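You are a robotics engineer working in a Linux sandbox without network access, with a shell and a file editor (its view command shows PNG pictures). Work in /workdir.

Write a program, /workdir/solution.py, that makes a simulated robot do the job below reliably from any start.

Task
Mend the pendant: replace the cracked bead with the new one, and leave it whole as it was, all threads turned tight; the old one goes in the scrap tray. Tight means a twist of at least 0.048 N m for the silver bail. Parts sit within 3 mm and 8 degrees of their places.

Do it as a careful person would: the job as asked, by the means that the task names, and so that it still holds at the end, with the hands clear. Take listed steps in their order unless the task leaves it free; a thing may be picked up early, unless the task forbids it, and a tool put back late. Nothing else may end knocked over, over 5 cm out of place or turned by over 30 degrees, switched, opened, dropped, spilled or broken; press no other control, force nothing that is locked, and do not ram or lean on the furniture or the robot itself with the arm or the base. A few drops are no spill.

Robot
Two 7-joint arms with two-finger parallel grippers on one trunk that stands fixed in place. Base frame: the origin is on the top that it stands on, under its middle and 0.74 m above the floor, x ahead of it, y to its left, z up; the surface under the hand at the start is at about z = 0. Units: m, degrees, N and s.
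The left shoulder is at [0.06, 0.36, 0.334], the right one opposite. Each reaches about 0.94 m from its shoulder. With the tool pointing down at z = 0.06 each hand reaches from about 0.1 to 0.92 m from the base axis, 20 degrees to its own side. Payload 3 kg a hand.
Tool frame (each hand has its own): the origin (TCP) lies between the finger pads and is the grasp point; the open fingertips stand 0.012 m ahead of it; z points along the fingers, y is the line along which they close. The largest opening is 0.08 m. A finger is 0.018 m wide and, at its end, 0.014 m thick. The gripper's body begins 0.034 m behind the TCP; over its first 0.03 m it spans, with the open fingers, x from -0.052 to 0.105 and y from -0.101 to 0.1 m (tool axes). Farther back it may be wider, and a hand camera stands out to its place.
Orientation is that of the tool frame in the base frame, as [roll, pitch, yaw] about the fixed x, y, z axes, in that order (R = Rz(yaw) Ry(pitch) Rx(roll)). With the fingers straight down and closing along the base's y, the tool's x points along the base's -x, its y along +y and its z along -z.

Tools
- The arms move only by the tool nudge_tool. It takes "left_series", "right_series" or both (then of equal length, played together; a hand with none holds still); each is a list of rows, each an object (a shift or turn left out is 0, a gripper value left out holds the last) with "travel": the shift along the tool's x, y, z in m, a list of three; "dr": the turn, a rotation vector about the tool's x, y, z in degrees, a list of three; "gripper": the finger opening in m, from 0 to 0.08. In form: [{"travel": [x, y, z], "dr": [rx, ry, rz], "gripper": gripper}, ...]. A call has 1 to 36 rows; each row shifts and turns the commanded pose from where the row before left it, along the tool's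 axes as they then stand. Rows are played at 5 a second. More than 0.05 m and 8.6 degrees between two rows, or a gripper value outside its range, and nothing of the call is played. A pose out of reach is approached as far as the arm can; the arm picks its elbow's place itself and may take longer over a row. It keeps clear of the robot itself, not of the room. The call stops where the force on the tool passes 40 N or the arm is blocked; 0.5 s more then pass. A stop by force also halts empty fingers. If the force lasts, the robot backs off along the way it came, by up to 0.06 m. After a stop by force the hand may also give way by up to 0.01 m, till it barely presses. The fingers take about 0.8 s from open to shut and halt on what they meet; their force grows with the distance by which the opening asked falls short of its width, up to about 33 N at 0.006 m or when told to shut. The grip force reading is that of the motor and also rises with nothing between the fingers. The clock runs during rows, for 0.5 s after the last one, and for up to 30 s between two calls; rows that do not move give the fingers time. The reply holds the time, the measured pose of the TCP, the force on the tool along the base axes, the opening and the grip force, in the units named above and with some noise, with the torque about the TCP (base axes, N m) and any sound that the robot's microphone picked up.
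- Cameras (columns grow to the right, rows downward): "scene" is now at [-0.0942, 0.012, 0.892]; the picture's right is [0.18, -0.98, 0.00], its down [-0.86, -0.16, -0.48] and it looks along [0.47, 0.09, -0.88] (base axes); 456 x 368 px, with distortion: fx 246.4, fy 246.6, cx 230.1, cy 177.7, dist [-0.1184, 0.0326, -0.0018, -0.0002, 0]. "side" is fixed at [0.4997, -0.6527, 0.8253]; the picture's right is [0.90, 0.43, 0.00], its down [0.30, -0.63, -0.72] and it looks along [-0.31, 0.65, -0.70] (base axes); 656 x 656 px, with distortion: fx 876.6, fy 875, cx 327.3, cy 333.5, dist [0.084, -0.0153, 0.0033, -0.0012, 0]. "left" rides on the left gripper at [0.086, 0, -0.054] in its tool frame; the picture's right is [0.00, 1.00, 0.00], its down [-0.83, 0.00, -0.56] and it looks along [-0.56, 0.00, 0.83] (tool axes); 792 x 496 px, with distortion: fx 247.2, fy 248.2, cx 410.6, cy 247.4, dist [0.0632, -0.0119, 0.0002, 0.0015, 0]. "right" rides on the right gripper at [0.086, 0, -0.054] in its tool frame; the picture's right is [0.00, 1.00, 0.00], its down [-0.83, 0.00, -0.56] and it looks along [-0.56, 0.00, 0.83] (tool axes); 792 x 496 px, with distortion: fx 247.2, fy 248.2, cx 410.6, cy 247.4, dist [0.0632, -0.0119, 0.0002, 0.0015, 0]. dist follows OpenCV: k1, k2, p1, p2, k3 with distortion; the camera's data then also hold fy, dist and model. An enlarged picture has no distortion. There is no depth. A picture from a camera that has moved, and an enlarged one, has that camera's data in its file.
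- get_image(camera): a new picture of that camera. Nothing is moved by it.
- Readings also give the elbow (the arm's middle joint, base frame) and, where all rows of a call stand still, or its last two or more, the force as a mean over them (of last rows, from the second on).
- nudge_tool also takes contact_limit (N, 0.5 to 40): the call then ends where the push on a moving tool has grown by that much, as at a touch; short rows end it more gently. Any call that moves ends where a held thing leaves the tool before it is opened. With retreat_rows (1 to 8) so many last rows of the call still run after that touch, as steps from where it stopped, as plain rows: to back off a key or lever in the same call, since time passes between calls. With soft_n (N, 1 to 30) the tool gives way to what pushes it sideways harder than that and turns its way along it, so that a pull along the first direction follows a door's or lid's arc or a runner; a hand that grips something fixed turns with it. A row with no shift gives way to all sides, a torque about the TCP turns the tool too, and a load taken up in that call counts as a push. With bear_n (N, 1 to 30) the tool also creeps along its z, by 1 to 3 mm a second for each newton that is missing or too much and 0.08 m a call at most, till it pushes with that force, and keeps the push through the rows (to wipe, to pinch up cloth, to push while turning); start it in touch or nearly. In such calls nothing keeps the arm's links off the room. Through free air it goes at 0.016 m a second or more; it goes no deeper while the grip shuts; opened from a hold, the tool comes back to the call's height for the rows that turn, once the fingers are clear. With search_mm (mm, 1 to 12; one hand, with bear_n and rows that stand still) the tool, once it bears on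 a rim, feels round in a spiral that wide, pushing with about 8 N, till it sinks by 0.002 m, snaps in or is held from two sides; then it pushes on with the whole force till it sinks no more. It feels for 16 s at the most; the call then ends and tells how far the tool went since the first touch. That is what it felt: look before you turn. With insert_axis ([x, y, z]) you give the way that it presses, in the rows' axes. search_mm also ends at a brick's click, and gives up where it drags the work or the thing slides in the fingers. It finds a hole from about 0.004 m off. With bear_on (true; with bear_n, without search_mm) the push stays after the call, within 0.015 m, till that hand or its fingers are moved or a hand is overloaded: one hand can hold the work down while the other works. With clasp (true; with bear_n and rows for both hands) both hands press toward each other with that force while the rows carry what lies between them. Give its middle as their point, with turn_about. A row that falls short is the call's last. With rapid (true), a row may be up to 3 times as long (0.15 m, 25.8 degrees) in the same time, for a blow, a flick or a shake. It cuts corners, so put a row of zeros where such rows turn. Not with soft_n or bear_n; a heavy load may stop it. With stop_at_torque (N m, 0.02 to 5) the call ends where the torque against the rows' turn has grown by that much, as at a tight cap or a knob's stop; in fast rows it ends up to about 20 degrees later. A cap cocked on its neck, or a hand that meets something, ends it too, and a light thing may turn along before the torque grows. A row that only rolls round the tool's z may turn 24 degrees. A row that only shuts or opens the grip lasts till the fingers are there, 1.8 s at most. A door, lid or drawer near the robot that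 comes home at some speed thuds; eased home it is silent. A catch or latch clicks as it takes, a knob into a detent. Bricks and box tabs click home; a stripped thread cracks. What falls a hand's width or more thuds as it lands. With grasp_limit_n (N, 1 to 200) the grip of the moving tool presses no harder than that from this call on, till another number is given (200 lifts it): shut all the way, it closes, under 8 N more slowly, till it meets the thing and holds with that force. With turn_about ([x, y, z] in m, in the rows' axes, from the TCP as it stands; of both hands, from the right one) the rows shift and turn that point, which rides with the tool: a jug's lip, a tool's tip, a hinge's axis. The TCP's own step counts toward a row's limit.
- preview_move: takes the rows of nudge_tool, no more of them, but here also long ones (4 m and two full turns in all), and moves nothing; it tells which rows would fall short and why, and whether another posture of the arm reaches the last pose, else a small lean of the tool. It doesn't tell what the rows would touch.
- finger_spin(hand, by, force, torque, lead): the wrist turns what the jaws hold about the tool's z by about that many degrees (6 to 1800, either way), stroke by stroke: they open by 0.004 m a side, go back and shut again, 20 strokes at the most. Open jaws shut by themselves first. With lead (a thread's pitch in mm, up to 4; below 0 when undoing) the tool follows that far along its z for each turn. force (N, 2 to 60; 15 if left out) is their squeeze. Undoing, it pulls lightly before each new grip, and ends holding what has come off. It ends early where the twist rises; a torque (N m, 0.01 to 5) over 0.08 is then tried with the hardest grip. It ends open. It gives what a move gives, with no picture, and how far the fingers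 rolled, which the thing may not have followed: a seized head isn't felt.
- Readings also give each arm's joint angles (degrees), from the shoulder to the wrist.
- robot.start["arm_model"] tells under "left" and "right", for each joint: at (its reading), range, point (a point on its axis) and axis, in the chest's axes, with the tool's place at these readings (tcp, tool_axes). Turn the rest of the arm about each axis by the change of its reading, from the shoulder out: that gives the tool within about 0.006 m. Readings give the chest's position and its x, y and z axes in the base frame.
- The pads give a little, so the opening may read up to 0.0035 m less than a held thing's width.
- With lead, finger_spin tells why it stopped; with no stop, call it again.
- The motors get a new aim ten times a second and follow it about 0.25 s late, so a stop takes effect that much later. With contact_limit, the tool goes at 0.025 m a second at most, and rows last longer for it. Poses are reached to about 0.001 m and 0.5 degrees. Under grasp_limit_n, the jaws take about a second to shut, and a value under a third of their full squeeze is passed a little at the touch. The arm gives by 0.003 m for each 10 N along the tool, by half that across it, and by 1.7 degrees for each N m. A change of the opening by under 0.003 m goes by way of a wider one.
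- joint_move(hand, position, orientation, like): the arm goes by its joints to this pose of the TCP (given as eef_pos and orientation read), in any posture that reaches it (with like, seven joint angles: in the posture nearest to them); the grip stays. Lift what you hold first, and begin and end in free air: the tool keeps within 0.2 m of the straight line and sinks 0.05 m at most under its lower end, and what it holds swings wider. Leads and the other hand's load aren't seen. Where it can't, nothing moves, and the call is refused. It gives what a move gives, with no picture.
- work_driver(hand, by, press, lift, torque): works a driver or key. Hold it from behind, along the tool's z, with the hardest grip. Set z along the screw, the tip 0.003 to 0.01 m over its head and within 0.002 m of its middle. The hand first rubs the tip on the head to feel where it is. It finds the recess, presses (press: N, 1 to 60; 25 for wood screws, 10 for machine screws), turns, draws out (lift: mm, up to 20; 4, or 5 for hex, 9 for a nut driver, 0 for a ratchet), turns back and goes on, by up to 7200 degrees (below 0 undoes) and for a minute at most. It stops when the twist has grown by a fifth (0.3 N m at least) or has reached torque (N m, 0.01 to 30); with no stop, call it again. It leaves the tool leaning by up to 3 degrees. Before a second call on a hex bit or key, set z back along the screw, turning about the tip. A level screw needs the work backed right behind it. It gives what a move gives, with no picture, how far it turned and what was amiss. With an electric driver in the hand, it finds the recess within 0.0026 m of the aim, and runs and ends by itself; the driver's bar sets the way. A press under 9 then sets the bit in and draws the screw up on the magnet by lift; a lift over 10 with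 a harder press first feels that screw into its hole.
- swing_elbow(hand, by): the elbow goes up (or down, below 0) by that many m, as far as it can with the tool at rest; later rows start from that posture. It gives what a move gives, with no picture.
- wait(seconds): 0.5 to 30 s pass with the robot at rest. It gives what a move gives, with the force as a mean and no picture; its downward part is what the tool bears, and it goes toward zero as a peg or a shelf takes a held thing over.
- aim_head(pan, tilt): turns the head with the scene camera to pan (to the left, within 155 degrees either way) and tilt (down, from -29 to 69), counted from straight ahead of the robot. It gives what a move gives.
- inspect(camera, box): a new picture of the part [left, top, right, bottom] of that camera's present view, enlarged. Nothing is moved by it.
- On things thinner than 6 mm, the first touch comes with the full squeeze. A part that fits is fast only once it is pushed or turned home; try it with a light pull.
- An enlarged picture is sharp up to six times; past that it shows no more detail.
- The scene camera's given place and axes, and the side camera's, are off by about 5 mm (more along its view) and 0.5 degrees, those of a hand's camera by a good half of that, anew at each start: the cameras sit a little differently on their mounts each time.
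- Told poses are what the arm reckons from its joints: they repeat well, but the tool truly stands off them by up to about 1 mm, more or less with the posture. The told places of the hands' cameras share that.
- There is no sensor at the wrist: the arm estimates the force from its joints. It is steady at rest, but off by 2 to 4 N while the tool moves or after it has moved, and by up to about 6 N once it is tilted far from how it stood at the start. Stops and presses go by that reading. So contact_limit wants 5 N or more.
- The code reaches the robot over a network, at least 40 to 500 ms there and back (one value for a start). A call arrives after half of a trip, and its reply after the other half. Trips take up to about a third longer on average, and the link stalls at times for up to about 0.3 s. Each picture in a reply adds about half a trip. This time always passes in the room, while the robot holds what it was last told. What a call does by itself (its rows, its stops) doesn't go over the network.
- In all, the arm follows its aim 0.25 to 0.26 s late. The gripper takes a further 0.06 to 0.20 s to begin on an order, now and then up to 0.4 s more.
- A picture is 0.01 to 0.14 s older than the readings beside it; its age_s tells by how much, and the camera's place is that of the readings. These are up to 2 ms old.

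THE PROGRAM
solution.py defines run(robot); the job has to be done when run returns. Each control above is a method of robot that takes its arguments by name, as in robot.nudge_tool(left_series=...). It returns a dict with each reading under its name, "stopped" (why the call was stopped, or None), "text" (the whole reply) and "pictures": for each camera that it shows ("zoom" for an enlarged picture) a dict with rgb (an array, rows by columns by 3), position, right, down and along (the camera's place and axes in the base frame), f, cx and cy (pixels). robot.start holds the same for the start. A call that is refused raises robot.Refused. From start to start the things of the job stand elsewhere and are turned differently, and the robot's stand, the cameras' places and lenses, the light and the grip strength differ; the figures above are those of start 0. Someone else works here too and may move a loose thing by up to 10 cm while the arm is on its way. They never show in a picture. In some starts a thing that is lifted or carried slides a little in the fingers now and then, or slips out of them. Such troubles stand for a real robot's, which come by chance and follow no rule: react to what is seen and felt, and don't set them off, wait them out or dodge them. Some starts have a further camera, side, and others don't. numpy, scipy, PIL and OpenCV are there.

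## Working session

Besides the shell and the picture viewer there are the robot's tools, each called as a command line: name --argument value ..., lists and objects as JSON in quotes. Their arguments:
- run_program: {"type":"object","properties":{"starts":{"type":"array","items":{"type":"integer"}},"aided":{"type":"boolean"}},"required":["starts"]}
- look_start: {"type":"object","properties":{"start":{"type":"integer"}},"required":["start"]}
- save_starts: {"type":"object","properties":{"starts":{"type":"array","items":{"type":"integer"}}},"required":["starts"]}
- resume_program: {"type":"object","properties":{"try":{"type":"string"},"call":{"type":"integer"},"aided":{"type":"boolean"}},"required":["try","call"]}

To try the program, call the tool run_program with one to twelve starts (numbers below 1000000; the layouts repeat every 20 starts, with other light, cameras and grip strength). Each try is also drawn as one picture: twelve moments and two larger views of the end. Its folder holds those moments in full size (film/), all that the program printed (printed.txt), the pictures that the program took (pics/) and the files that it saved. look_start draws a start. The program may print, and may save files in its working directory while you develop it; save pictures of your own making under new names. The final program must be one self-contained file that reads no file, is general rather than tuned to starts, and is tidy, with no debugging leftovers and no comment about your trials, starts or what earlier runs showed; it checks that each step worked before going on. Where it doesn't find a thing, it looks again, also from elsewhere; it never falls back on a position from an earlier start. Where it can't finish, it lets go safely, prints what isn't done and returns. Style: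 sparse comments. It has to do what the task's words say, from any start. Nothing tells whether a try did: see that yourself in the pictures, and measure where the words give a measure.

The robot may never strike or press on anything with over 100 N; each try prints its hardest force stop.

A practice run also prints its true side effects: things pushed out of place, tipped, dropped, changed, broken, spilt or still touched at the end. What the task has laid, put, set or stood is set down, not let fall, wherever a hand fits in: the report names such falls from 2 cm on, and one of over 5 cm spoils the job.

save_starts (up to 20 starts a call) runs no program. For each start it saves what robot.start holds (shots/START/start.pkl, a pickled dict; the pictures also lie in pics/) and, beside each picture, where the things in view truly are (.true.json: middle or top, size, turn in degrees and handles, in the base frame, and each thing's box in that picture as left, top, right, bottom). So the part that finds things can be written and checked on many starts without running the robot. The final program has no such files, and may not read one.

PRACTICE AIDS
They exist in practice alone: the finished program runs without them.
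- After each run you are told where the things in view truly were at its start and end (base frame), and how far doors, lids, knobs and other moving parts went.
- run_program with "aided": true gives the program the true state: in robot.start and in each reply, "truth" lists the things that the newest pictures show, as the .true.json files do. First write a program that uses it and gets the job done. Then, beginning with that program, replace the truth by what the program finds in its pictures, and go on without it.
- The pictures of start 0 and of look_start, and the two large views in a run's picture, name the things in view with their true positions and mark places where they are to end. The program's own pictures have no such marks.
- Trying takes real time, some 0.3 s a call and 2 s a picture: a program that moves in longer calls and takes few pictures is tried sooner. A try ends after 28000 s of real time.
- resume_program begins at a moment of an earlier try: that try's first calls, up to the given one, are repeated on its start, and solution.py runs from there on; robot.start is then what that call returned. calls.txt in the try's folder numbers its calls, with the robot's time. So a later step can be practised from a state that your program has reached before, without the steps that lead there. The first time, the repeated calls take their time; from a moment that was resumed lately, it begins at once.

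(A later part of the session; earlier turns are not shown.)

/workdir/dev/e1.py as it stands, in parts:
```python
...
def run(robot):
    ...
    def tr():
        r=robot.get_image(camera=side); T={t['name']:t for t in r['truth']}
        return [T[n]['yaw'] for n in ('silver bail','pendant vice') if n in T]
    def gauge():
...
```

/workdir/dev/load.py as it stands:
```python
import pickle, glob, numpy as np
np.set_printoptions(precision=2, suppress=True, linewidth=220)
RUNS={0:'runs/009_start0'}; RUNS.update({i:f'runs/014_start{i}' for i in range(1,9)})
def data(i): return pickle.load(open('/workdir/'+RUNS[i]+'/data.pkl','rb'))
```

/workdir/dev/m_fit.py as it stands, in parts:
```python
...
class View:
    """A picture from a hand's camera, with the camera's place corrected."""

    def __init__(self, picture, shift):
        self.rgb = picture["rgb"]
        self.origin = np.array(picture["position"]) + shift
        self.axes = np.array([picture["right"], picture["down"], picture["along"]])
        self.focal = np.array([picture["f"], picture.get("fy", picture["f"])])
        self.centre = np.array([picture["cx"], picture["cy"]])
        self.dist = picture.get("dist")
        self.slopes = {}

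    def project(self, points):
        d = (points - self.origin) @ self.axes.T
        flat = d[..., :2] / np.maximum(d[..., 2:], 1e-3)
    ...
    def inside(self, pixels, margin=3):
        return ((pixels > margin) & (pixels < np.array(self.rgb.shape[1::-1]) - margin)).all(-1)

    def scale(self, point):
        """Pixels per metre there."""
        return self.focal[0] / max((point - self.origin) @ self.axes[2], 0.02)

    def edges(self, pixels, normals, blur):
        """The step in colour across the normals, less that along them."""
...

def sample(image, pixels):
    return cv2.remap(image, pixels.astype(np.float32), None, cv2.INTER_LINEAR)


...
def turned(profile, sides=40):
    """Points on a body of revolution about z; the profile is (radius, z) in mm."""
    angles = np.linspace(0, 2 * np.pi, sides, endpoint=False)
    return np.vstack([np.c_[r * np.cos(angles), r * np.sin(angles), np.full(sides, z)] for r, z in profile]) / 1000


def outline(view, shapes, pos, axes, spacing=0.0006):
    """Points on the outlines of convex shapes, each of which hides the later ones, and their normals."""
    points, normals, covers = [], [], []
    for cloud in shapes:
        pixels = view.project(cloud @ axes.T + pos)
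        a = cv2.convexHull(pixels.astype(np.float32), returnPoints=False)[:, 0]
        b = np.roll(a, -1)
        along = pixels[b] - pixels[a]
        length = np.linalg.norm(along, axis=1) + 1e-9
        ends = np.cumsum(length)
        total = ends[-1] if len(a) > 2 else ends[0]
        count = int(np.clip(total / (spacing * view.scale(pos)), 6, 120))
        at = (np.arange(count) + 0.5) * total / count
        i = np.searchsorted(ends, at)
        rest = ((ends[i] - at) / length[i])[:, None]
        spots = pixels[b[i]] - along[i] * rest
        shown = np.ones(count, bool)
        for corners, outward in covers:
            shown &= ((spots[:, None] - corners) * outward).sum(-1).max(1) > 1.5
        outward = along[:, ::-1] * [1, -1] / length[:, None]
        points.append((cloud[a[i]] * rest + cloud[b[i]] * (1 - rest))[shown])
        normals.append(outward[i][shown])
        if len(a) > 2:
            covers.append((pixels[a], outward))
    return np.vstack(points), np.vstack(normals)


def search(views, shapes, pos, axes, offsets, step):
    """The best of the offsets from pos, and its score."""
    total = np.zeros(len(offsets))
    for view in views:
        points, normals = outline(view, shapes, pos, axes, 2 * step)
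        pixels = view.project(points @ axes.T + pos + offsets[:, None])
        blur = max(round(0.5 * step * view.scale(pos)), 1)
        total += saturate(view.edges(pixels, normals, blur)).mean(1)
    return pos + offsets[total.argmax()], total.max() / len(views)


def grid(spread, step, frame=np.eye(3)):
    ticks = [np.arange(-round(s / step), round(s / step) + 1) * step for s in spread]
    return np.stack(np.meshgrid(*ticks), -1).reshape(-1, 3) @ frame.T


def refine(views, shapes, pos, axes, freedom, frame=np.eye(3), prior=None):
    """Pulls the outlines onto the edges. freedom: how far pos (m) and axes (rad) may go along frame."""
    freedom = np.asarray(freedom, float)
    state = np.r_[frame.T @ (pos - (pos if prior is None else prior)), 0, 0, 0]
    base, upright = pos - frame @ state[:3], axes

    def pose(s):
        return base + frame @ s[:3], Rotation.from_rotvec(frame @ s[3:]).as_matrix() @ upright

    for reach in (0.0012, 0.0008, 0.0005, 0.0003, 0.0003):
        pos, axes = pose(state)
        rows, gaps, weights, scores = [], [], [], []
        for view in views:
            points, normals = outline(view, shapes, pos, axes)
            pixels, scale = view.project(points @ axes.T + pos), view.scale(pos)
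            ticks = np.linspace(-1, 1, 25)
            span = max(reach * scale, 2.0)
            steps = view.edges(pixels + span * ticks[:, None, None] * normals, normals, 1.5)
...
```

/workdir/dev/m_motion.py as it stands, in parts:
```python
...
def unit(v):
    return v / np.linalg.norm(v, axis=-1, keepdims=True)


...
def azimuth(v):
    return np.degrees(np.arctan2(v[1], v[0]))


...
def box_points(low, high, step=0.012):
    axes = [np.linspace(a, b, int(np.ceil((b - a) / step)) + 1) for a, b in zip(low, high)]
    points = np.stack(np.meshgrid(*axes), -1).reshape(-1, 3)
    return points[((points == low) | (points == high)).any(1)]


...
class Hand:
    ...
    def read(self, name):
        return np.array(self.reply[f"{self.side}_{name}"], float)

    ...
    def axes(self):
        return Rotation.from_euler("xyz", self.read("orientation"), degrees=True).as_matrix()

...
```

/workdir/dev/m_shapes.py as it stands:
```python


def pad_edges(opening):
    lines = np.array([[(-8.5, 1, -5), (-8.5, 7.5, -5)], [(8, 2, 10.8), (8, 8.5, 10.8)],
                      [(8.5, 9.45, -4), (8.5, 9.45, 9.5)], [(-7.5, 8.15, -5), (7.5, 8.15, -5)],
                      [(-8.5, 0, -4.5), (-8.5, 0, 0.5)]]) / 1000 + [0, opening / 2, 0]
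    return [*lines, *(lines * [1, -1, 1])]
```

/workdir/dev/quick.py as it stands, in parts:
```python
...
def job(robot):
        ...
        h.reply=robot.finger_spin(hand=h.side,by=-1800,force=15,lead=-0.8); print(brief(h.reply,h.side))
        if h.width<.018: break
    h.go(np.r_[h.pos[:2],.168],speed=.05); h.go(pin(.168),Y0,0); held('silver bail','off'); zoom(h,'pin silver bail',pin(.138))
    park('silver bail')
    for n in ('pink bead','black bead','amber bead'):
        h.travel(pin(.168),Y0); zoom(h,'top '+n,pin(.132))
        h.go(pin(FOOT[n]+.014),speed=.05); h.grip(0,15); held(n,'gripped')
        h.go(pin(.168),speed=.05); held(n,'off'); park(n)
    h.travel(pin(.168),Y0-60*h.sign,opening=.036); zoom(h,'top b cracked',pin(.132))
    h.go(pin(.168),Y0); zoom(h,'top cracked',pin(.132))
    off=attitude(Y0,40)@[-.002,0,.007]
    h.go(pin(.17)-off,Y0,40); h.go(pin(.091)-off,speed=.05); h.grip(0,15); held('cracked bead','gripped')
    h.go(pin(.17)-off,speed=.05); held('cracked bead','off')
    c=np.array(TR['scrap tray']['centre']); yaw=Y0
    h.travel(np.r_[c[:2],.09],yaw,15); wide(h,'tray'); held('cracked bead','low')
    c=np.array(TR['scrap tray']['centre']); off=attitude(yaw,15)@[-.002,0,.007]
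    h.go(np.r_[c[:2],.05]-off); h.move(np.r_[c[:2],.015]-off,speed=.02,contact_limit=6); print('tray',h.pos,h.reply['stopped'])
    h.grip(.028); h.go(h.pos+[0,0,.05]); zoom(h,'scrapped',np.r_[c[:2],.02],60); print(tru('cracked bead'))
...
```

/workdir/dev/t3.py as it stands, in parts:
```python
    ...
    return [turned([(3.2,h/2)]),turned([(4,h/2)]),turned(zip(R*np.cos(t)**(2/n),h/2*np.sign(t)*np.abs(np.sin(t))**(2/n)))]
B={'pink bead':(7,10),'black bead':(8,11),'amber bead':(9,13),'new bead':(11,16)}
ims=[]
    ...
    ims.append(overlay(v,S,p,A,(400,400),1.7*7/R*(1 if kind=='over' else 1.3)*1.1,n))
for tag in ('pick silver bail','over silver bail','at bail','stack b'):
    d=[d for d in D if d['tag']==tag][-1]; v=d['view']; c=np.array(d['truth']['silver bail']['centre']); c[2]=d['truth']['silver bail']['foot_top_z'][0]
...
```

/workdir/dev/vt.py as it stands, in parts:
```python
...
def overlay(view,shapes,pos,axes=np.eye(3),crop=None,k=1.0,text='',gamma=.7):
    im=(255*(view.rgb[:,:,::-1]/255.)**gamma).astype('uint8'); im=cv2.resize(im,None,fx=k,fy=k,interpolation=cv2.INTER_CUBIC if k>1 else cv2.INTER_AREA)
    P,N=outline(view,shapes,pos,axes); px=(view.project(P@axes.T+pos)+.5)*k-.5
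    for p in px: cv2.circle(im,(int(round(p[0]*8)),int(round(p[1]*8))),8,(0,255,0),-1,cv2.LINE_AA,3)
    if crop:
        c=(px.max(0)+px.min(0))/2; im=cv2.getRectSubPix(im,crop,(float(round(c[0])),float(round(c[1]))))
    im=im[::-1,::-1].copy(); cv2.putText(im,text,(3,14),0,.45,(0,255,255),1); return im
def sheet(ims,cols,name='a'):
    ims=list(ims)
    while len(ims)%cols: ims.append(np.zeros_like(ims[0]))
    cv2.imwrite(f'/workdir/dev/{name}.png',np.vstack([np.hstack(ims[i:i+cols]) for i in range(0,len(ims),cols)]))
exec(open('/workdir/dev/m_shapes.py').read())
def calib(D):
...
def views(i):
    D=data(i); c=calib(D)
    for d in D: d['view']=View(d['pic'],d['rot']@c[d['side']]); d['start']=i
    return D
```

View /workdir/dev/a.png

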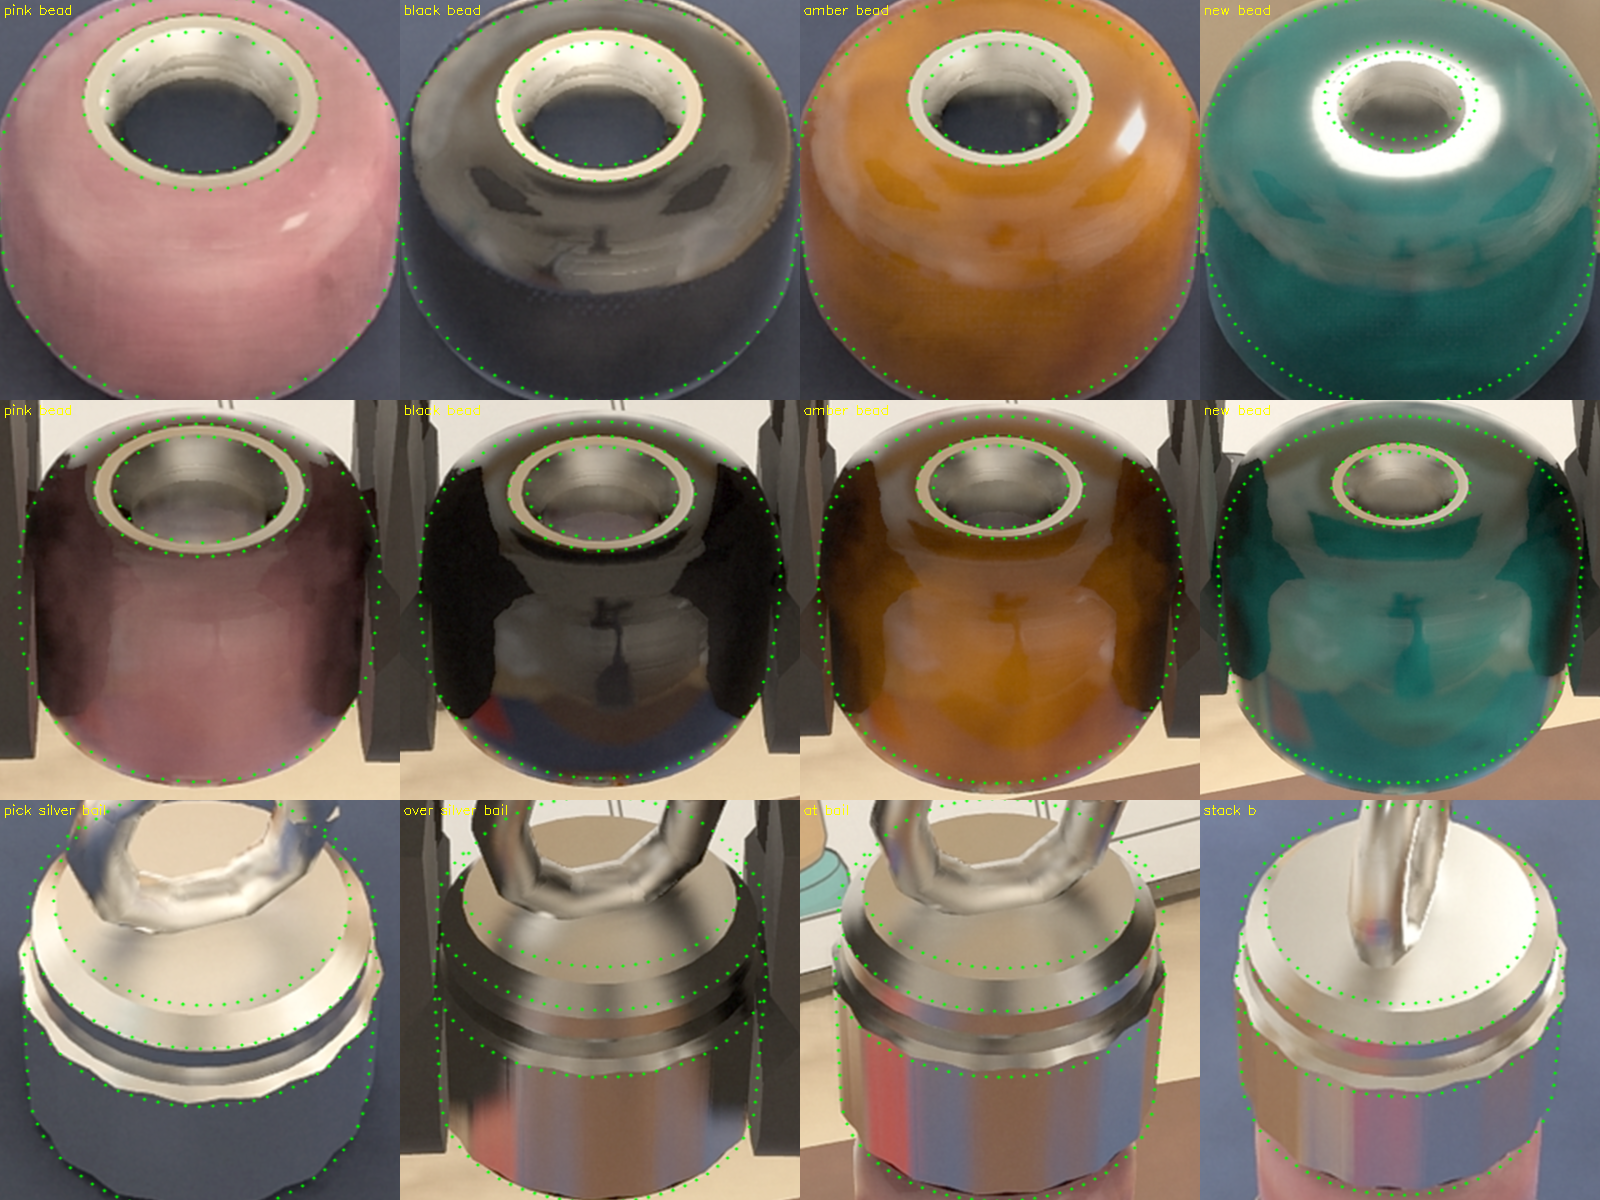

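```bash
cd /workdir/dev; cat > t4.py <<'EOF'
from vt import *
from scipy.optimize import least_squares
from scipy.sparse import lil_matrix
def hulldist(v,cloud,px):
    p=v.project(cloud); a=cv2.convexHull(p.astype('float32'),returnPoints=False)[:,0]; e=p[np.roll(a,-1)]-p[a]; n=unit(e[:,::-1]*[1,-1])
    return ((px[:,None]-p[a])*n).sum(-1).max(1)
def bundle(make,g,gs,items,reaches=(.0007,.0004,.00025)):
    g=np.array(g,float); g0=g.copy()
    for it in items:
        S=make(g); p,s=search([it['v']],S,it['c'],np.eye(3),grid((.004,.004,0),.0004),.0004)
        p,_,s=refine([it['v']],S,p,np.eye(3),[.01,.01,0,0,0,0]); it['x']=(p-it['c'])*1000
    for reach in reaches:
        obs=[]
        for k,it in enumerate(items):
            v=it['v']; pos=it['c']+it['x']/1000; S=make(g); n0=0
            for j in range(len(S)):
                P,N=outline(v,S[:j+1],pos,np.eye(3),.0009); P,N,n0=P[n0:],N[n0:],len(P)
                if not len(P): continue
                px=v.project(P+pos); t=np.linspace(-1,1,41)*reach*v.scale(pos); e=v.edges(px+t[:,None,None]*N,N,1.5); b=e.argmax(0); ok=v.inside(px,10)&(e.max(0)>.7)&(b>0)&(b<40)
                if ok.any(): obs.append((k,j,(px+t[b,None]*N)[ok]))
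        ng=len(g)
        def res(z):
            z=z-10; S=make(z[:ng]); X=z[ng:].reshape(-1,3)
            o=[hulldist(items[k]['v'],S[j]+items[k]['c']+X[k]/1000,px)/items[k]['v'].scale(items[k]['c'])*1000/.06 for k,j,px in obs]
            return np.concatenate(o+[(X/[2,2,.3]).ravel()*1.0,(z[:ng]-g0)/gs])
        ks=np.concatenate([[k]*len(px) for k,j,px in obs]+[np.repeat(np.arange(len(items)),3),[-1]*ng]); z=np.r_[g,np.concatenate([it['x'] for it in items])]+10
        Sp=lil_matrix((len(ks),len(z))); Sp[:,:ng]=1
        for r,k in enumerate(ks):
            if k>=0: Sp[r,ng+3*k:ng+3*k+3]=1
        r=least_squares(res,z,loss='soft_l1',jac_sparsity=Sp,diff_step=1e-3,max_nfev=12); z=r.x-10; g=z[:ng]
        for it,x in zip(items,z[ng:].reshape(-1,3)): it['x']=x
    X=np.array([it['d']['rot'].T@it['x'] for it in items]); print('g',g,'med',round(np.median(np.abs(r.fun))*.06,3),'n',len(items))
    for kind in sorted({it['d']['tag'].split()[0] for it in items}):
        m=[it['d']['tag'].split()[0]==kind for it in items]; print('    ',kind,sum(m),'tool err mean',X[m].mean(0),'sd',X[m].std(0))
    return g
if __name__=='__main__':
    ALL=[d for i in range(9) for d in views(i)]
    B={'pink bead':(7,10),'black bead':(8,11),'amber bead':(9,13),'new bead':(11,16)}
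    for n,(R,h) in B.items():
        def make(g):
            R,H,e,ri,ro,zl=g; t=np.linspace(-np.pi/2,np.pi/2,19)[1:-1]
            return [turned([(ri,zl)]),turned([(ro,zl)]),turned(zip(R*np.cos(t)**(2/e),H*np.sign(t)*np.abs(np.sin(t))**(2/e)))]
        items=[]
        for d in ALL:
            if d['tag'] in('parked '+n,'pick '+n,'over '+n,'off '+n):
                c=np.array(d['truth'][n]['centre'])
                if d['tag'][0]=='p': c[2]=.008+h/2000
                if d['view'].inside(d['view'].project(c),100): items.append(dict(v=d['view'],c=c,d=d))
        print(n); bundle(make,[R,h/2,4,3.2,4,h/2],[1,.1,2,1,1,1],items)
    n='silver bail'; items=[]
    for d in ALL:
        if d['tag'] in('parked '+n,'pick '+n,'over '+n,'off '+n,'at bail','stack a','stack b'):
            c=np.array(d['truth'][n]['centre']); c[2]=.008 if d['tag'][0]=='p' else c[2]-.0114
            items.append(dict(v=d['view'],c=c,d=d))
    make=lambda g:[turned([(g[0],g[1])]),turned([(g[2],g[3]),(g[0],g[1])]),turned([(g[4],g[5])]),turned([(g[4],g[6]),(g[4],g[5])])]
    bundle(make,[6,11.5,7,10.5,7.3,7.7,.7],[1]*7,items)
    items=[dict(v=d['view'],c=np.r_[d['truth']['pendant vice']['centre'][:2],.140],d=d) for d in ALL if d['tag'] in('top amber bead','top cracked','top b cracked','pin new bead','pin amber bead')]
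    make=lambda g:[turned([(g[0],-12),(g[0],g[1]),(g[2],g[3])])]
    bundle(make,[2,-1,1.3,0],[1,1,1,.01],items)
EOF
time python3 t4.py
```

```text
pink bead
g [6.96 5.53 3.76 3.55 4.03 5.25] med 0.045 n 28
     off 9 tool err mean [-1.79 -0.12  2.07] sd [0.76 0.43 0.6 ]
     over 5 tool err mean [-1.39  0.27  2.08] sd [1.05 0.47 0.54]
     parked 9 tool err mean [ 1.04 -0.32 -0.47] sd [0.6  0.46 0.35]
     pick 5 tool err mean [ 1.14 -0.24 -0.54] sd [0.64 0.42 0.25]
black bead
g [7.63 5.42 5.91 3.94 4.   5.47] med 0.044 n 25
     off 9 tool err mean [0.08 0.04 0.42] sd [0.72 0.51 0.45]
     over 5 tool err mean [ 0.64 -0.13  0.15] sd [0.88 0.53 0.11]
     parked 6 tool err mean [ 0.59 -0.03 -0.61] sd [1.43 0.92 0.78]
     pick 5 tool err mean [ 0.58  0.26 -0.31] sd [1.41 1.29 0.79]
amber bead
g [8.92 6.97 4.51 3.65 3.87 6.76] med 0.058 n 22
     off 6 tool err mean [-0.46  0.1   0.97] sd [0.68 0.59 0.38]
     over 5 tool err mean [-0.21  0.11  0.99] sd [0.79 0.3  0.43]
     parked 6 tool err mean [ 0.53  0.22 -0.34] sd [0.78 0.39 0.13]
     pick 5 tool err mean [ 0.72  0.31 -0.28] sd [0.8  0.43 0.14]
new bead
g [10.94  8.27  5.7   3.65  3.91  8.29] med 0.054 n 12
     over 6 tool err mean [0.34 0.13 0.53] sd [0.63 0.53 0.39]
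     pick 6 tool err mean [-0.07 -0.32 -0.22] sd [1.89 1.03 0.57]
g [ 5.97 11.2   7.   10.18  7.52  7.7   0.69] med 0.04 n 53
     at 9 tool err mean [ 0.09 -0.12  0.15] sd [0.43 0.41 0.25]
     off 9 tool err mean [ 0.55 -0.03  0.16] sd [0.55 0.42 0.21]
     over 4 tool err mean [0.63 0.04 0.2 ] sd [0.67 0.57 0.17]
     parked 9 tool err mean [ 0.29 -0.17  0.21] sd [0.58 0.52 0.28]
     pick 4 tool err mean [ 0.15 -0.21  0.05] sd [0.8  0.57 0.33]
     stack 18 tool err mean [ 0.33 -0.28 -0.22] sd [0.93 0.77 0.24]
g [ 1.94 -0.1   1.3   0.  ] med 0.038 n 29
     pin 11 tool err mean [1.64 0.34 0.16] sd [0.72 0.38 0.37]
     top 18 tool err mean [1.68 0.06 0.09] sd [1.04 0.75 0.44]
real	0m23.550s
user	0m20.910s
sys	0m2.702s
```

```bash
cd /workdir/dev; python3 - <<'EOF'
import re
s=open('m_fit.py').read()
s=s.replace('''    def __init__(self, picture, shift):''','''    def __init__(self, picture, shift=0.0, blinds=()):''')
s=s.replace('''        self.slopes = {}

''','''        self.slopes = {}
        self.covers = [polygon(self.project(cloud))[1:] for cloud in blinds]

''')
s=s.replace('''def sample(image''','''def polygon(pixels):
    """The convex hull: which points, where they are, and each side's outward normal."""
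    order = cv2.convexHull(pixels.astype(np.float32), returnPoints=False)[:, 0]
    corners = pixels[order]
    return order, corners, unit((np.roll(corners, -1, 0) - corners)[:, ::-1] * [1, -1] + 1e-9)


def sample(image''')
a=s.index('    points, normals, covers = [], [], []'); b=s.index('def search(')
s=s[:a]+'''    points, normals, covers = [], [], list(view.covers)
    for cloud in shapes:
        order, corners, outward = polygon(view.project(cloud @ axes.T + pos))
        length = np.linalg.norm(np.roll(corners, -1, 0) - corners, axis=1) + 1e-9
        ends = np.cumsum(length)
        total = ends[-1] if len(order) > 2 else ends[0]
        count = int(np.clip(total / (spacing * view.scale(pos)), 6, 120))
        at = (np.arange(count) + 0.5) * total / count
        i = np.searchsorted(ends, at)
        rest = ((ends[i] - at) / length[i])[:, None]
        spots = cloud[order[i]] * rest + cloud[np.roll(order, -1)[i]] * (1 - rest)
        pixels = view.project(spots @ axes.T + pos)
        shown = np.ones(count, bool)
        for cover, facing in covers:
            shown &= ((pixels[:, None] - cover) * facing).sum(-1).max(1) > 1.5
        points.append(spots[shown])
        normals.append(outward[i][shown])
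        if len(order) > 2:
            covers.append((corners, outward))
    return np.vstack(points), np.vstack(normals)


'''+s[b:]
s=s.replace("(0.0012, 0.0008, 0.0005, 0.0003, 0.0003)","(0.0008, 0.0005, 0.0003, 0.0003, 0.0003)")
open('m_fit.py','w').write(s)
s=open('vt.py').read()
s=s.replace("View(d['pic'],d['rot']@c[d['side']]);","View(d['pic'],d['rot']@c[d['side']],[b@d['rot'].T+d['pos'] for b in pad_blocks(d['width'])]);")
open('vt.py','w').write(s)
open('m_shapes.py','a').write('''

def pad_blocks(opening):
    block = box_points((-0.009, opening / 2 - 0.0008, -0.006), (0.009, opening / 2 + 0.015, 0.0115), 1.0)
    return [block, block * [1, -1, 1]]
''')
s=open('t4.py').read()
s=s.replace("R,H,e,ri,ro,zl=g;","R,H,e,ro,zl=g;").replace("[turned([(ri,zl)]),turned([(ro,zl)]),","[turned([(ro,zl)]),").replace("[R,h/2,4,3.2,4,h/2],[1,.1,2,1,1,1]","[R,h/2,4.5,3.95,h/2],[.1,.1,2,1,.1]").replace("'pink bead':(7,10)","'pink bead':(7,10.5)").replace("(9,13)","(9,13.5)").replace("(11,16)","(11,16.5)").replace("(8,11)","(7.9,11.3)")
s=s.replace("""    make=lambda g:[turned([(g[0],-12),(g[0],g[1]),(g[2],g[3])])]
    bundle(make,[2,-1,1.3,0],[1,1,1,.01],items)""","""    make=lambda g:[turned([(g[0],-12)]+[(g[0]*np.cos(a),g[2]+g[1]*(np.sin(a)-1)) for a in np.linspace(0,1.4,5)])]
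    g=bundle(make,[2,1.2,-.3],[1,1,1],items)
    sheet([overlay(it['v'],make(g),it['c']+it['x']/1000,crop=(200,500),k=4) for it in items[::4][:8]],8)""")
open('t4.py','w').write(s)
EOF
time python3 t4.py
```

```text
pink bead
g [6.99 5.72 3.4  3.61 5.19] med 0.038 n 28
     off 9 tool err mean [-1.67 -0.13  2.03] sd [0.85 0.41 0.7 ]
     over 5 tool err mean [-1.19  0.24  1.96] sd [1.19 0.51 0.63]
     parked 9 tool err mean [ 1.24 -0.33 -0.46] sd [0.58 0.46 0.34]
     pick 5 tool err mean [ 1.34 -0.24 -0.54] sd [0.62 0.42 0.23]
black bead
g [7.69 5.59 5.05 3.93 5.5 ] med 0.052 n 25
     off 9 tool err mean [-0.03  0.03  0.54] sd [0.86 0.5  0.55]
     over 5 tool err mean [ 0.72 -0.11  0.12] sd [1.02 0.52 0.14]
     parked 6 tool err mean [ 0.63 -0.05 -0.49] sd [1.28 0.92 0.65]
     pick 5 tool err mean [ 0.69  0.26 -0.26] sd [1.37 1.29 0.75]
amber bead
g [8.94 6.99 4.36 3.68 6.77] med 0.047 n 22
     off 6 tool err mean [-0.28  0.09  0.87] sd [0.88 0.56 0.53]
     over 5 tool err mean [-0.12  0.07  0.95] sd [1.01 0.33 0.61]
     parked 6 tool err mean [ 0.66  0.22 -0.23] sd [0.79 0.39 0.13]
     pick 5 tool err mean [ 0.88  0.31 -0.21] sd [0.81 0.42 0.12]
new bead
g [10.96  8.56  5.12  3.89  8.16] med 0.052 n 12
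     over 6 tool err mean [0.13 0.13 0.72] sd [0.69 0.54 0.47]
     pick 6 tool err mean [ 0.16 -0.35 -0.26] sd [1.46 1.05 0.17]
g [ 5.96 11.3   6.99 10.29  7.52  7.83  0.83] med 0.037 n 53
     at 9 tool err mean [ 0.18 -0.12  0.19] sd [0.43 0.41 0.25]
     off 9 tool err mean [ 0.95 -0.04 -0.03] sd [0.55 0.42 0.15]
     over 4 tool err mean [0.92 0.05 0.08] sd [0.64 0.57 0.18]
     parked 9 tool err mean [ 0.35 -0.17  0.24] sd [0.57 0.52 0.29]
     pick 4 tool err mean [ 0.22 -0.21  0.08] sd [0.8  0.56 0.33]
     stack 18 tool err mean [ 0.38 -0.28 -0.18] sd [0.92 0.77 0.24]
g [1.93 0.2  0.45] med 0.04 n 29
     pin 11 tool err mean [2.5  0.34 0.31] sd [0.63 0.37 0.6 ]
     top 18 tool err mean [ 2.08  0.06 -0.  ] sd [1.03 0.75 0.49]
real	0m21.317s
user	0m18.468s
sys	0m2.957s
```

View /workdir/dev/a.png

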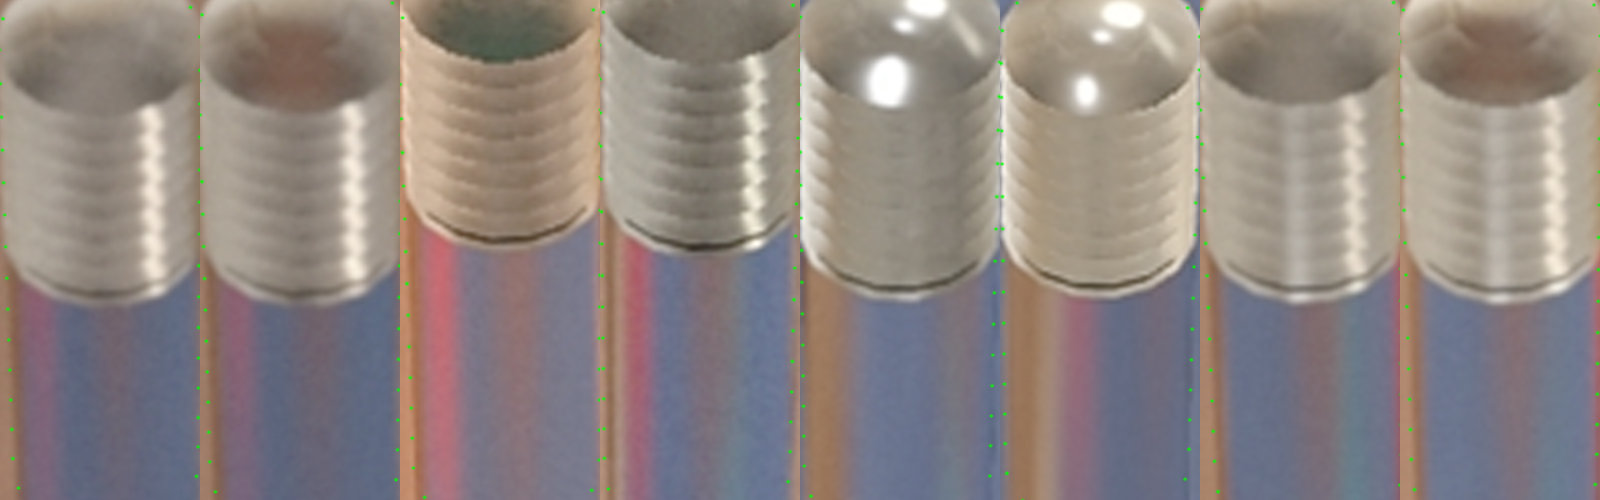

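```bash
cd /workdir/dev; sed -i 's#(X/\[2,2,.3\])#(X/[PX,PX,.02])#; s#^def hulldist#PX=2\ndef hulldist#' t4.py; cat > t5.py <<'EOF'
import t4
from t4 import *
ALL=[d for i in range(9) for d in views(i)]
B={'pink bead':(7,10),'black bead':(8,11.2),'amber bead':(9,13),'new bead':(11,16)}
ims=[]
for n,(R,h) in B.items():
    def make(g):
        R,H,e,ro,zl=g; t=np.linspace(-np.pi/2,np.pi/2,19)[1:-1]
        return [turned([(ro-.55,zl)]),turned([(ro,zl)]),turned(zip(R*np.cos(t)**(2/e),H*np.sign(t)*np.abs(np.sin(t))**(2/e)))]
    items=[]
    for d in ALL:
        if d['tag'] in('parked '+n,'pick '+n):
            c=np.array(d['truth'][n]['centre']); c[2]=.008+h/2000
            if d['view'].inside(d['view'].project(c),100): items.append(dict(v=d['view'],c=c,d=d))
    print(n); g=bundle(make,[R,h/2,5,3.9,h/2+.1],[.1,.02,2,1,.1],items,(.0004,.00025,.0002))
    print([(it['d']['start'],(it['d']['rot'].T@it['x'])[:2].round(1).tolist()) for it in items])
    o=sorted(items,key=lambda it:-np.linalg.norm(it['x']))
    ims+=[overlay(it['v'],make(g),it['c']+it['x']/1000,crop=(260,300),k=11/R,text=str(it['d']['start'])) for it in (o[0],o[-1],o[-2])]
items=[dict(v=d['view'],c=np.r_[d['truth']['pendant vice']['centre'][:2],.140],d=d) for d in ALL if d['tag'] in('top amber bead','top cracked','top b cracked','pin new bead','pin amber bead')]
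for top in (-1.0,):
    make=lambda g:[turned([(g[0],g[2])]+[(g[0]*np.cos(a),top+g[1]*(np.sin(a)-1)) for a in np.linspace(0,1.4,5)]),turned([(1.95,-8),(1.95,-16)])]
    g=bundle(make,[2,1.2,-7],[1,1,1],items)
ims+=[overlay(it['v'],make(g),it['c']+it['x']/1000,crop=(260,300),k=1.8) for it in items[::5][:6]]
sheet(ims,6)
EOF
python3 t5.py
```

```text
pink bead
g [7.05 5.89 3.27 3.92 4.94] med 0.03 n 14
     parked 9 tool err mean [ 0.6  -0.32  0.  ] sd [0.56 0.46 0.02]
     pick 5 tool err mean [ 0.63 -0.23 -0.  ] sd [0.58 0.43 0.01]
[(0, [1.2, 0.0]), (0, [1.3, 0.0]), (1, [0.7, -0.7]), (2, [0.3, 0.5]), (2, [-0.1, 0.1]), (3, [0.8, -0.7]), (3, [0.4, -0.7]), (4, [-0.2, -0.1]), (5, [0.2, -0.5]), (5, [0.2, -0.8]), (6, [0.3, -1.2]), (7, [1.8, 0.1]), (7, [1.3, 0.2]), (8, [0.4, -0.3])]
black bead
g [7.75 5.7  5.29 3.96 5.44] med 0.031 n 11
     parked 6 tool err mean [ 0.17 -0.03  0.  ] sd [1.08 0.9  0.01]
     pick 5 tool err mean [0.46 0.28 0.  ] sd [0.82 1.26 0.01]
[(0, [1.3, -0.8]), (0, [1.5, -1.0]), (2, [-1.7, 1.7]), (2, [-0.9, 2.6]), (3, [0.3, -0.8]), (3, [0.4, -0.7]), (4, [-0.5, -0.8]), (5, [0.2, 0.1]), (5, [0.3, 0.1]), (7, [1.4, 0.3]), (7, [1.0, 0.4])]
amber bead
g [9.01 7.31 3.96 3.95 6.45] med 0.031 n 11
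     parked 6 tool err mean [ 0.22  0.22 -0.  ] sd [0.78 0.39 0.01]
     pick 5 tool err mean [ 0.46  0.31 -0.  ] sd [0.8  0.42 0.01]
[(0, [0.9, -0.1]), (0, [1.0, -0.0]), (2, [0.7, 0.6]), (2, [0.7, 0.6]), (3, [0.1, -0.1]), (3, [0.2, -0.3]), (4, [-0.8, -0.3]), (5, [-0.7, 0.7]), (5, [-1.0, 0.6]), (7, [1.2, 0.5]), (7, [1.3, 0.7])]
new bead
g [11.    7.99  5.66  3.93  8.14] med 0.04 n 6
     pick 6 tool err mean [-0.12 -0.35  0.01] sd [1.56 1.04 0.02]
[(0, [1.7, -0.1]), (2, [0.6, 0.5]), (3, [-2.8, -1.1]), (4, [0.0, -0.6]), (5, [-1.5, 1.2]), (7, [1.3, -2.0])]
g [ 1.98 -0.3  -6.08] med 0.036 n 29
     pin 11 tool err mean [ 1.1   0.33 -0.  ] sd [0.51 0.39 0.  ]
     top 18 tool err mean [ 0.96  0.05 -0.  ] sd [1.04 0.75 0.01]
```

View /workdir/dev/a.png

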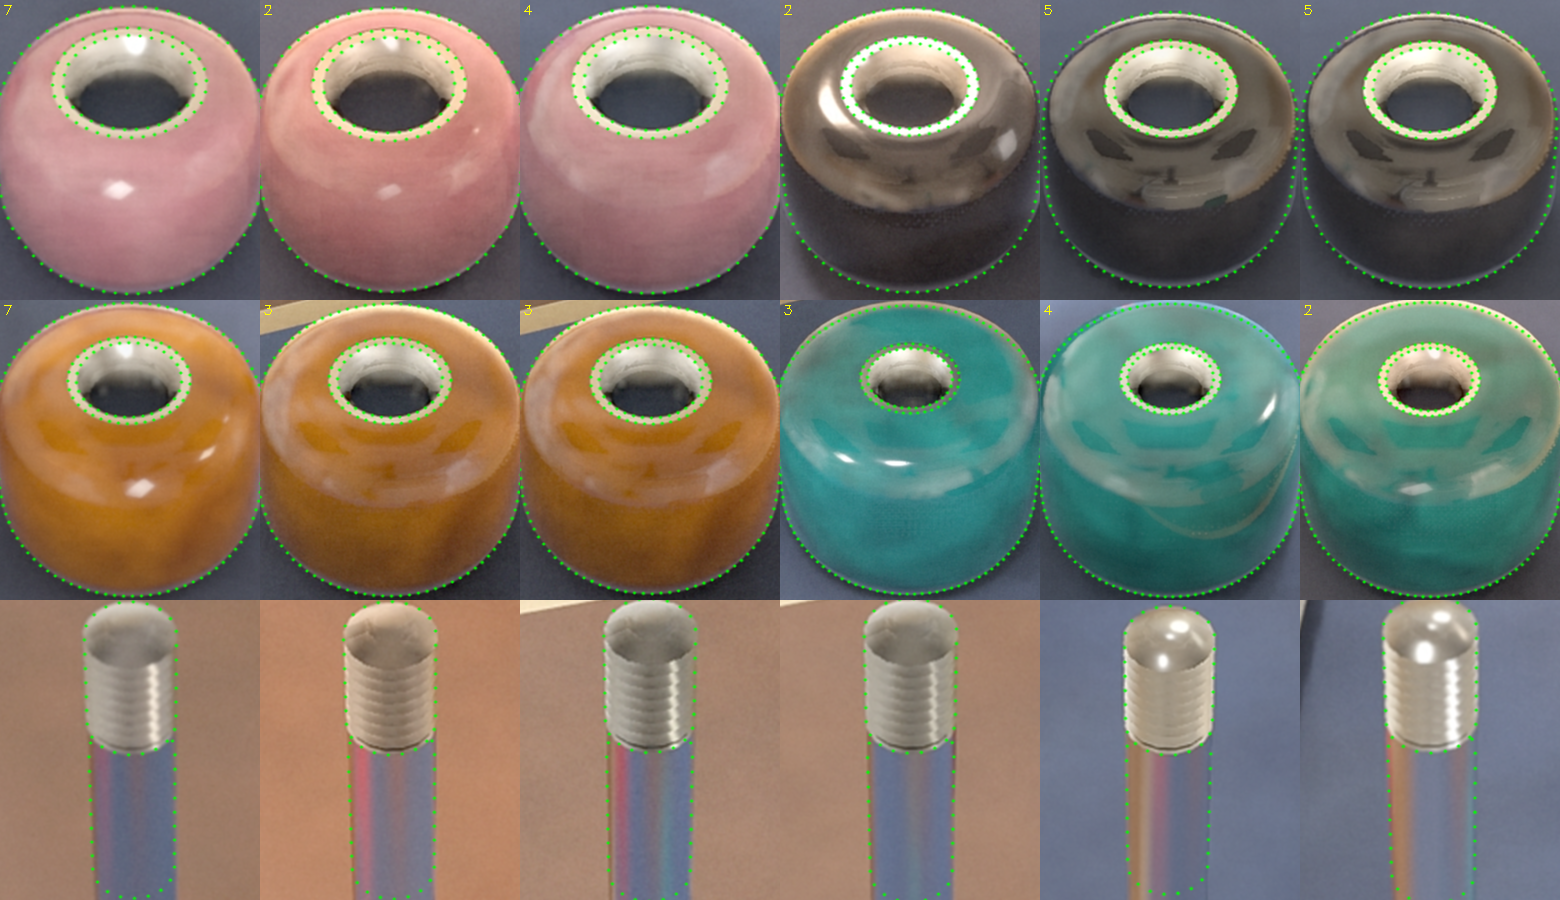

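```bash
cd /workdir/dev; cat > t6.py <<'EOF'
from vt import *
np.set_printoptions(precision=2)
for i in (2,3,5,7):
    D=views(i); print('start',i)
    for d in D:
        if d['tag'].split()[0] in('picked','at','low') or d is D[0]:
            v=View(d['pic']); S=pad_edges(d['width']); c=d['rot'].T@(d['view'].origin-v.origin)
            p,s=search([v],S,d['pos']-d['rot']@c,d['rot'],grid((.004,.004,0),.0004,v.axes.T),.0004)
            p,R,s=refine([v],S,p,d['rot'],[.01,.01,0,0,0,0],v.axes.T)
            print(f"  {d['tag']:20s} yaw {azimuth(d['rot'][:,1])-90:6.0f} told cam",d['rot'].T@(v.origin-d['pos'])*1000,'along',d['rot'].T@v.axes[2]*100,'pad shift (cam axes)',v.axes@(d['pos']-p)*1000,round(s,2))
EOF
python3 t6.py
```

```text
start 2
  fingers              yaw     -0 told cam [ 86.1   -1.95 -53.9 ] along [-56.19   0.13  82.71] pad shift (cam axes) [0.12 0.74 0.31] 0.91
  at bail              yaw    -15 told cam [ 85.92  -0.98 -54.2 ] along [-56.22   0.05  82.69] pad shift (cam axes) [-0.82  0.39  0.31] 0.67
  low silver bail      yaw    -71 told cam [ 84.91   0.   -54.4 ] along [-56.08   0.04  82.79] pad shift (cam axes) [-1.73 -0.27  0.3 ] 0.86
  low pink bead        yaw    -19 told cam [ 85.63  -1.09 -54.15] along [-56.21   0.06  82.71] pad shift (cam axes) [-0.64  0.22  0.31] 0.67
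  low black bead       yaw   -120 told cam [ 85.41   1.05 -54.05] along [-56.18  -0.08  82.73] pad shift (cam axes) [-2.73  0.19  0.3 ] 0.65
  low amber bead       yaw    -14 told cam [ 85.62  -1.34 -54.05] along [-56.24   0.11  82.69] pad shift (cam axes) [-0.49  0.28  0.31] 0.67
  low cracked bead     yaw    -15 told cam [ 85.69  -1.08 -54.39] along [-56.11   0.14  82.78] pad shift (cam axes) [-0.79  0.18  0.3 ] 0.87
  picked new bead      yaw    -13 told cam [ 85.61  -1.36 -54.65] along [-56.11   0.22  82.77] pad shift (cam axes) [-0.57  0.05  0.3 ] 0.66
  picked amber bead    yaw    -14 told cam [ 85.52  -1.32 -54.05] along [-56.12   0.19  82.78] pad shift (cam axes) [-0.59  0.4   0.3 ] 0.65
  picked black bead    yaw   -120 told cam [ 85.11   0.71 -54.25] along [-56.16  -0.02  82.75] pad shift (cam axes) [-2.44 -0.09  0.3 ] 0.65
  picked pink bead     yaw    -18 told cam [ 85.73  -0.97 -54.25] along [-56.14   0.04  82.74] pad shift (cam axes) [-0.78  0.36  0.3 ] 0.67
  picked silver bail   yaw    -71 told cam [ 84.75  -0.19 -54.25] along [-56.08  -0.03  82.8 ] pad shift (cam axes) [-1.45 -0.19  0.3 ] 0.82
start 3
  fingers              yaw      0 told cam [ 87.6   0.9 -54. ] along [-56.18  -0.03  82.72] pad shift (cam axes) [ 0.15 -0.99  0.19] 0.9
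  at bail              yaw    -15 told cam [ 87.7    0.32 -54.3 ] along [-56.18  -0.06  82.72] pad shift (cam axes) [ 0.72 -1.13  0.19] 0.65
  low silver bail      yaw    -17 told cam [ 87.94   0.64 -54.25] along [-56.18  -0.05  82.72] pad shift (cam axes) [ 0.37 -0.95  0.19] 0.72
  low pink bead        yaw    -15 told cam [ 87.66   0.75 -54.11] along [-56.12  -0.05  82.77] pad shift (cam axes) [ 0.3  -0.98  0.19] 0.58
  low black bead       yaw    -20 told cam [ 87.95   0.28 -54.09] along [-56.24  -0.05  82.69] pad shift (cam axes) [ 0.78 -0.95  0.19] 0.59
  low amber bead       yaw    -20 told cam [ 87.91   0.3  -54.29] along [-56.24   0.05  82.69] pad shift (cam axes) [ 0.6  -1.13  0.19] 0.57
  low cracked bead     yaw    -15 told cam [ 87.48   0.4  -53.8 ] along [-56.18   0.05  82.72] pad shift (cam axes) [ 0.53 -0.92  0.19] 0.66
  picked new bead      yaw   -202 told cam [ 84.69  -0.39 -54.15] along [-56.23   0.05  82.7 ] pad shift (cam axes) [ 1.57 -3.05  0.19] 0.32
  picked amber bead    yaw    -20 told cam [ 87.63   0.5  -54.2 ] along [-56.18  -0.09  82.73] pad shift (cam axes) [ 0.56 -1.    0.19] 0.6
  picked black bead    yaw    -21 told cam [ 87.83   0.25 -54.31] along [-56.24  -0.03  82.69] pad shift (cam axes) [ 0.77 -1.08  0.19] 0.6
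  picked pink bead     yaw    -15 told cam [ 87.82   0.55 -53.79] along [-56.25   0.02  82.67] pad shift (cam axes) [ 0.4  -0.66  0.19] 0.6
  picked silver bail   yaw    -17 told cam [ 87.77   0.31 -53.85] along [-56.22   0.02  82.71] pad shift (cam axes) [ 0.66 -0.69  0.19] 0.72
start 5
  fingers              yaw      0 told cam [ 86.4  -1.4 -54.3] along [-56.32  -0.13  82.64] pad shift (cam axes) [ 2.98  1.75 -2.81] 0.91
  at bail              yaw    -15 told cam [ 86.04  -1.69 -54.35] along [-56.27  -0.17  82.66] pad shift (cam axes) [ 3.28  1.52 -2.81] 0.7
  low silver bail      yaw    -17 told cam [ 86.06  -1.86 -54.01] along [-56.28  -0.16  82.67] pad shift (cam axes) [ 3.41  1.78 -2.81] 0.81
  low pink bead        yaw    -12 told cam [ 86.47  -1.83 -54.45] along [-56.29   0.    82.65] pad shift (cam axes) [ 3.24  1.63 -2.81] 0.84
  low black bead       yaw    -13 told cam [ 86.34  -1.77 -54.34] along [-56.32  -0.03  82.63] pad shift (cam axes) [ 3.18  1.6  -2.81] 0.83
  low amber bead       yaw    -56 told cam [ 84.9   -1.48 -53.9 ] along [-56.33  -0.02  82.62] pad shift (cam axes) [ 2.97  1.07 -2.81] 0.67
  low cracked bead     yaw    -15 told cam [ 85.64  -1.67 -54.14] along [-56.3   -0.16  82.65] pad shift (cam axes) [ 3.3   1.42 -2.81] 0.79
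  picked new bead      yaw    -90 told cam [ 84.79  -0.33 -54.2 ] along [-56.25  -0.03  82.68] pad shift (cam axes) [ 1.8   0.93 -2.81] 0.68
  picked amber bead    yaw    -56 told cam [ 85.06  -1.43 -54.15] along [-56.23  -0.06  82.69] pad shift (cam axes) [ 2.93  1.17 -2.81] 0.76
  picked black bead    yaw    -13 told cam [ 86.1   -1.61 -54.4 ] along [-56.36  -0.21  82.61] pad shift (cam axes) [ 3.23  1.43 -2.81] 0.85
  picked pink bead     yaw    -13 told cam [ 86.16  -1.76 -54.56] along [-56.25  -0.15  82.68] pad shift (cam axes) [ 3.32  1.48 -2.81] 0.87
  picked silver bail   yaw    -17 told cam [ 86.19  -1.46 -54.2 ] along [-56.28  -0.06  82.66] pad shift (cam axes) [ 2.9   1.76 -2.81] 0.86
start 7
  fingers              yaw      0 told cam [ 86.9    0.85 -54.3 ] along [-56.29   0.    82.66] pad shift (cam axes) [-1.84 -1.94  1.06] 0.91
  at bail              yaw    -15 told cam [ 87.48   0.94 -54.2 ] along [-56.3   -0.02  82.65] pad shift (cam axes) [-2.08 -1.29  1.06] 0.45
  low silver bail      yaw    -16 told cam [ 87.49   0.94 -54.26] along [-56.29  -0.01  82.66] pad shift (cam axes) [-2.13 -1.44  1.06] 0.66
  low pink bead        yaw    -15 told cam [ 87.6    1.22 -54.11] along [-56.25   0.08  82.68] pad shift (cam axes) [-2.48 -1.19  1.06] 0.52
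  low black bead       yaw    -21 told cam [ 87.54   0.84 -54.1 ] along [-56.22  -0.04  82.7 ] pad shift (cam axes) [-1.99 -1.26  1.06] 0.54
  low amber bead       yaw    -25 told cam [ 87.35   0.45 -54.25] along [-56.19   0.12  82.72] pad shift (cam axes) [-1.77 -1.42  1.06] 0.54
  low cracked bead     yaw    -15 told cam [ 87.65   0.9  -53.88] along [-56.2    0.1   82.72] pad shift (cam axes) [-2.14 -0.96  1.06] 0.59
  picked new bead      yaw    -76 told cam [ 87.48  -0.52 -53.81] along [-56.19   0.05  82.71] pad shift (cam axes) [-0.7  -0.97  1.06] 0.52
  picked amber bead    yaw    -25 told cam [ 87.59   0.66 -54.15] along [-56.31   0.11  82.63] pad shift (cam axes) [-1.94 -1.28  1.06] 0.54
  picked black bead    yaw    -21 told cam [ 87.36   0.87 -53.84] along [-56.25   0.02  82.68] pad shift (cam axes) [-2.11 -1.15  1.06] 0.53
  picked pink bead     yaw    -15 told cam [ 87.26   0.83 -54.35] along [-56.23   0.01  82.69] pad shift (cam axes) [-2.02 -1.56  1.06] 0.53
```

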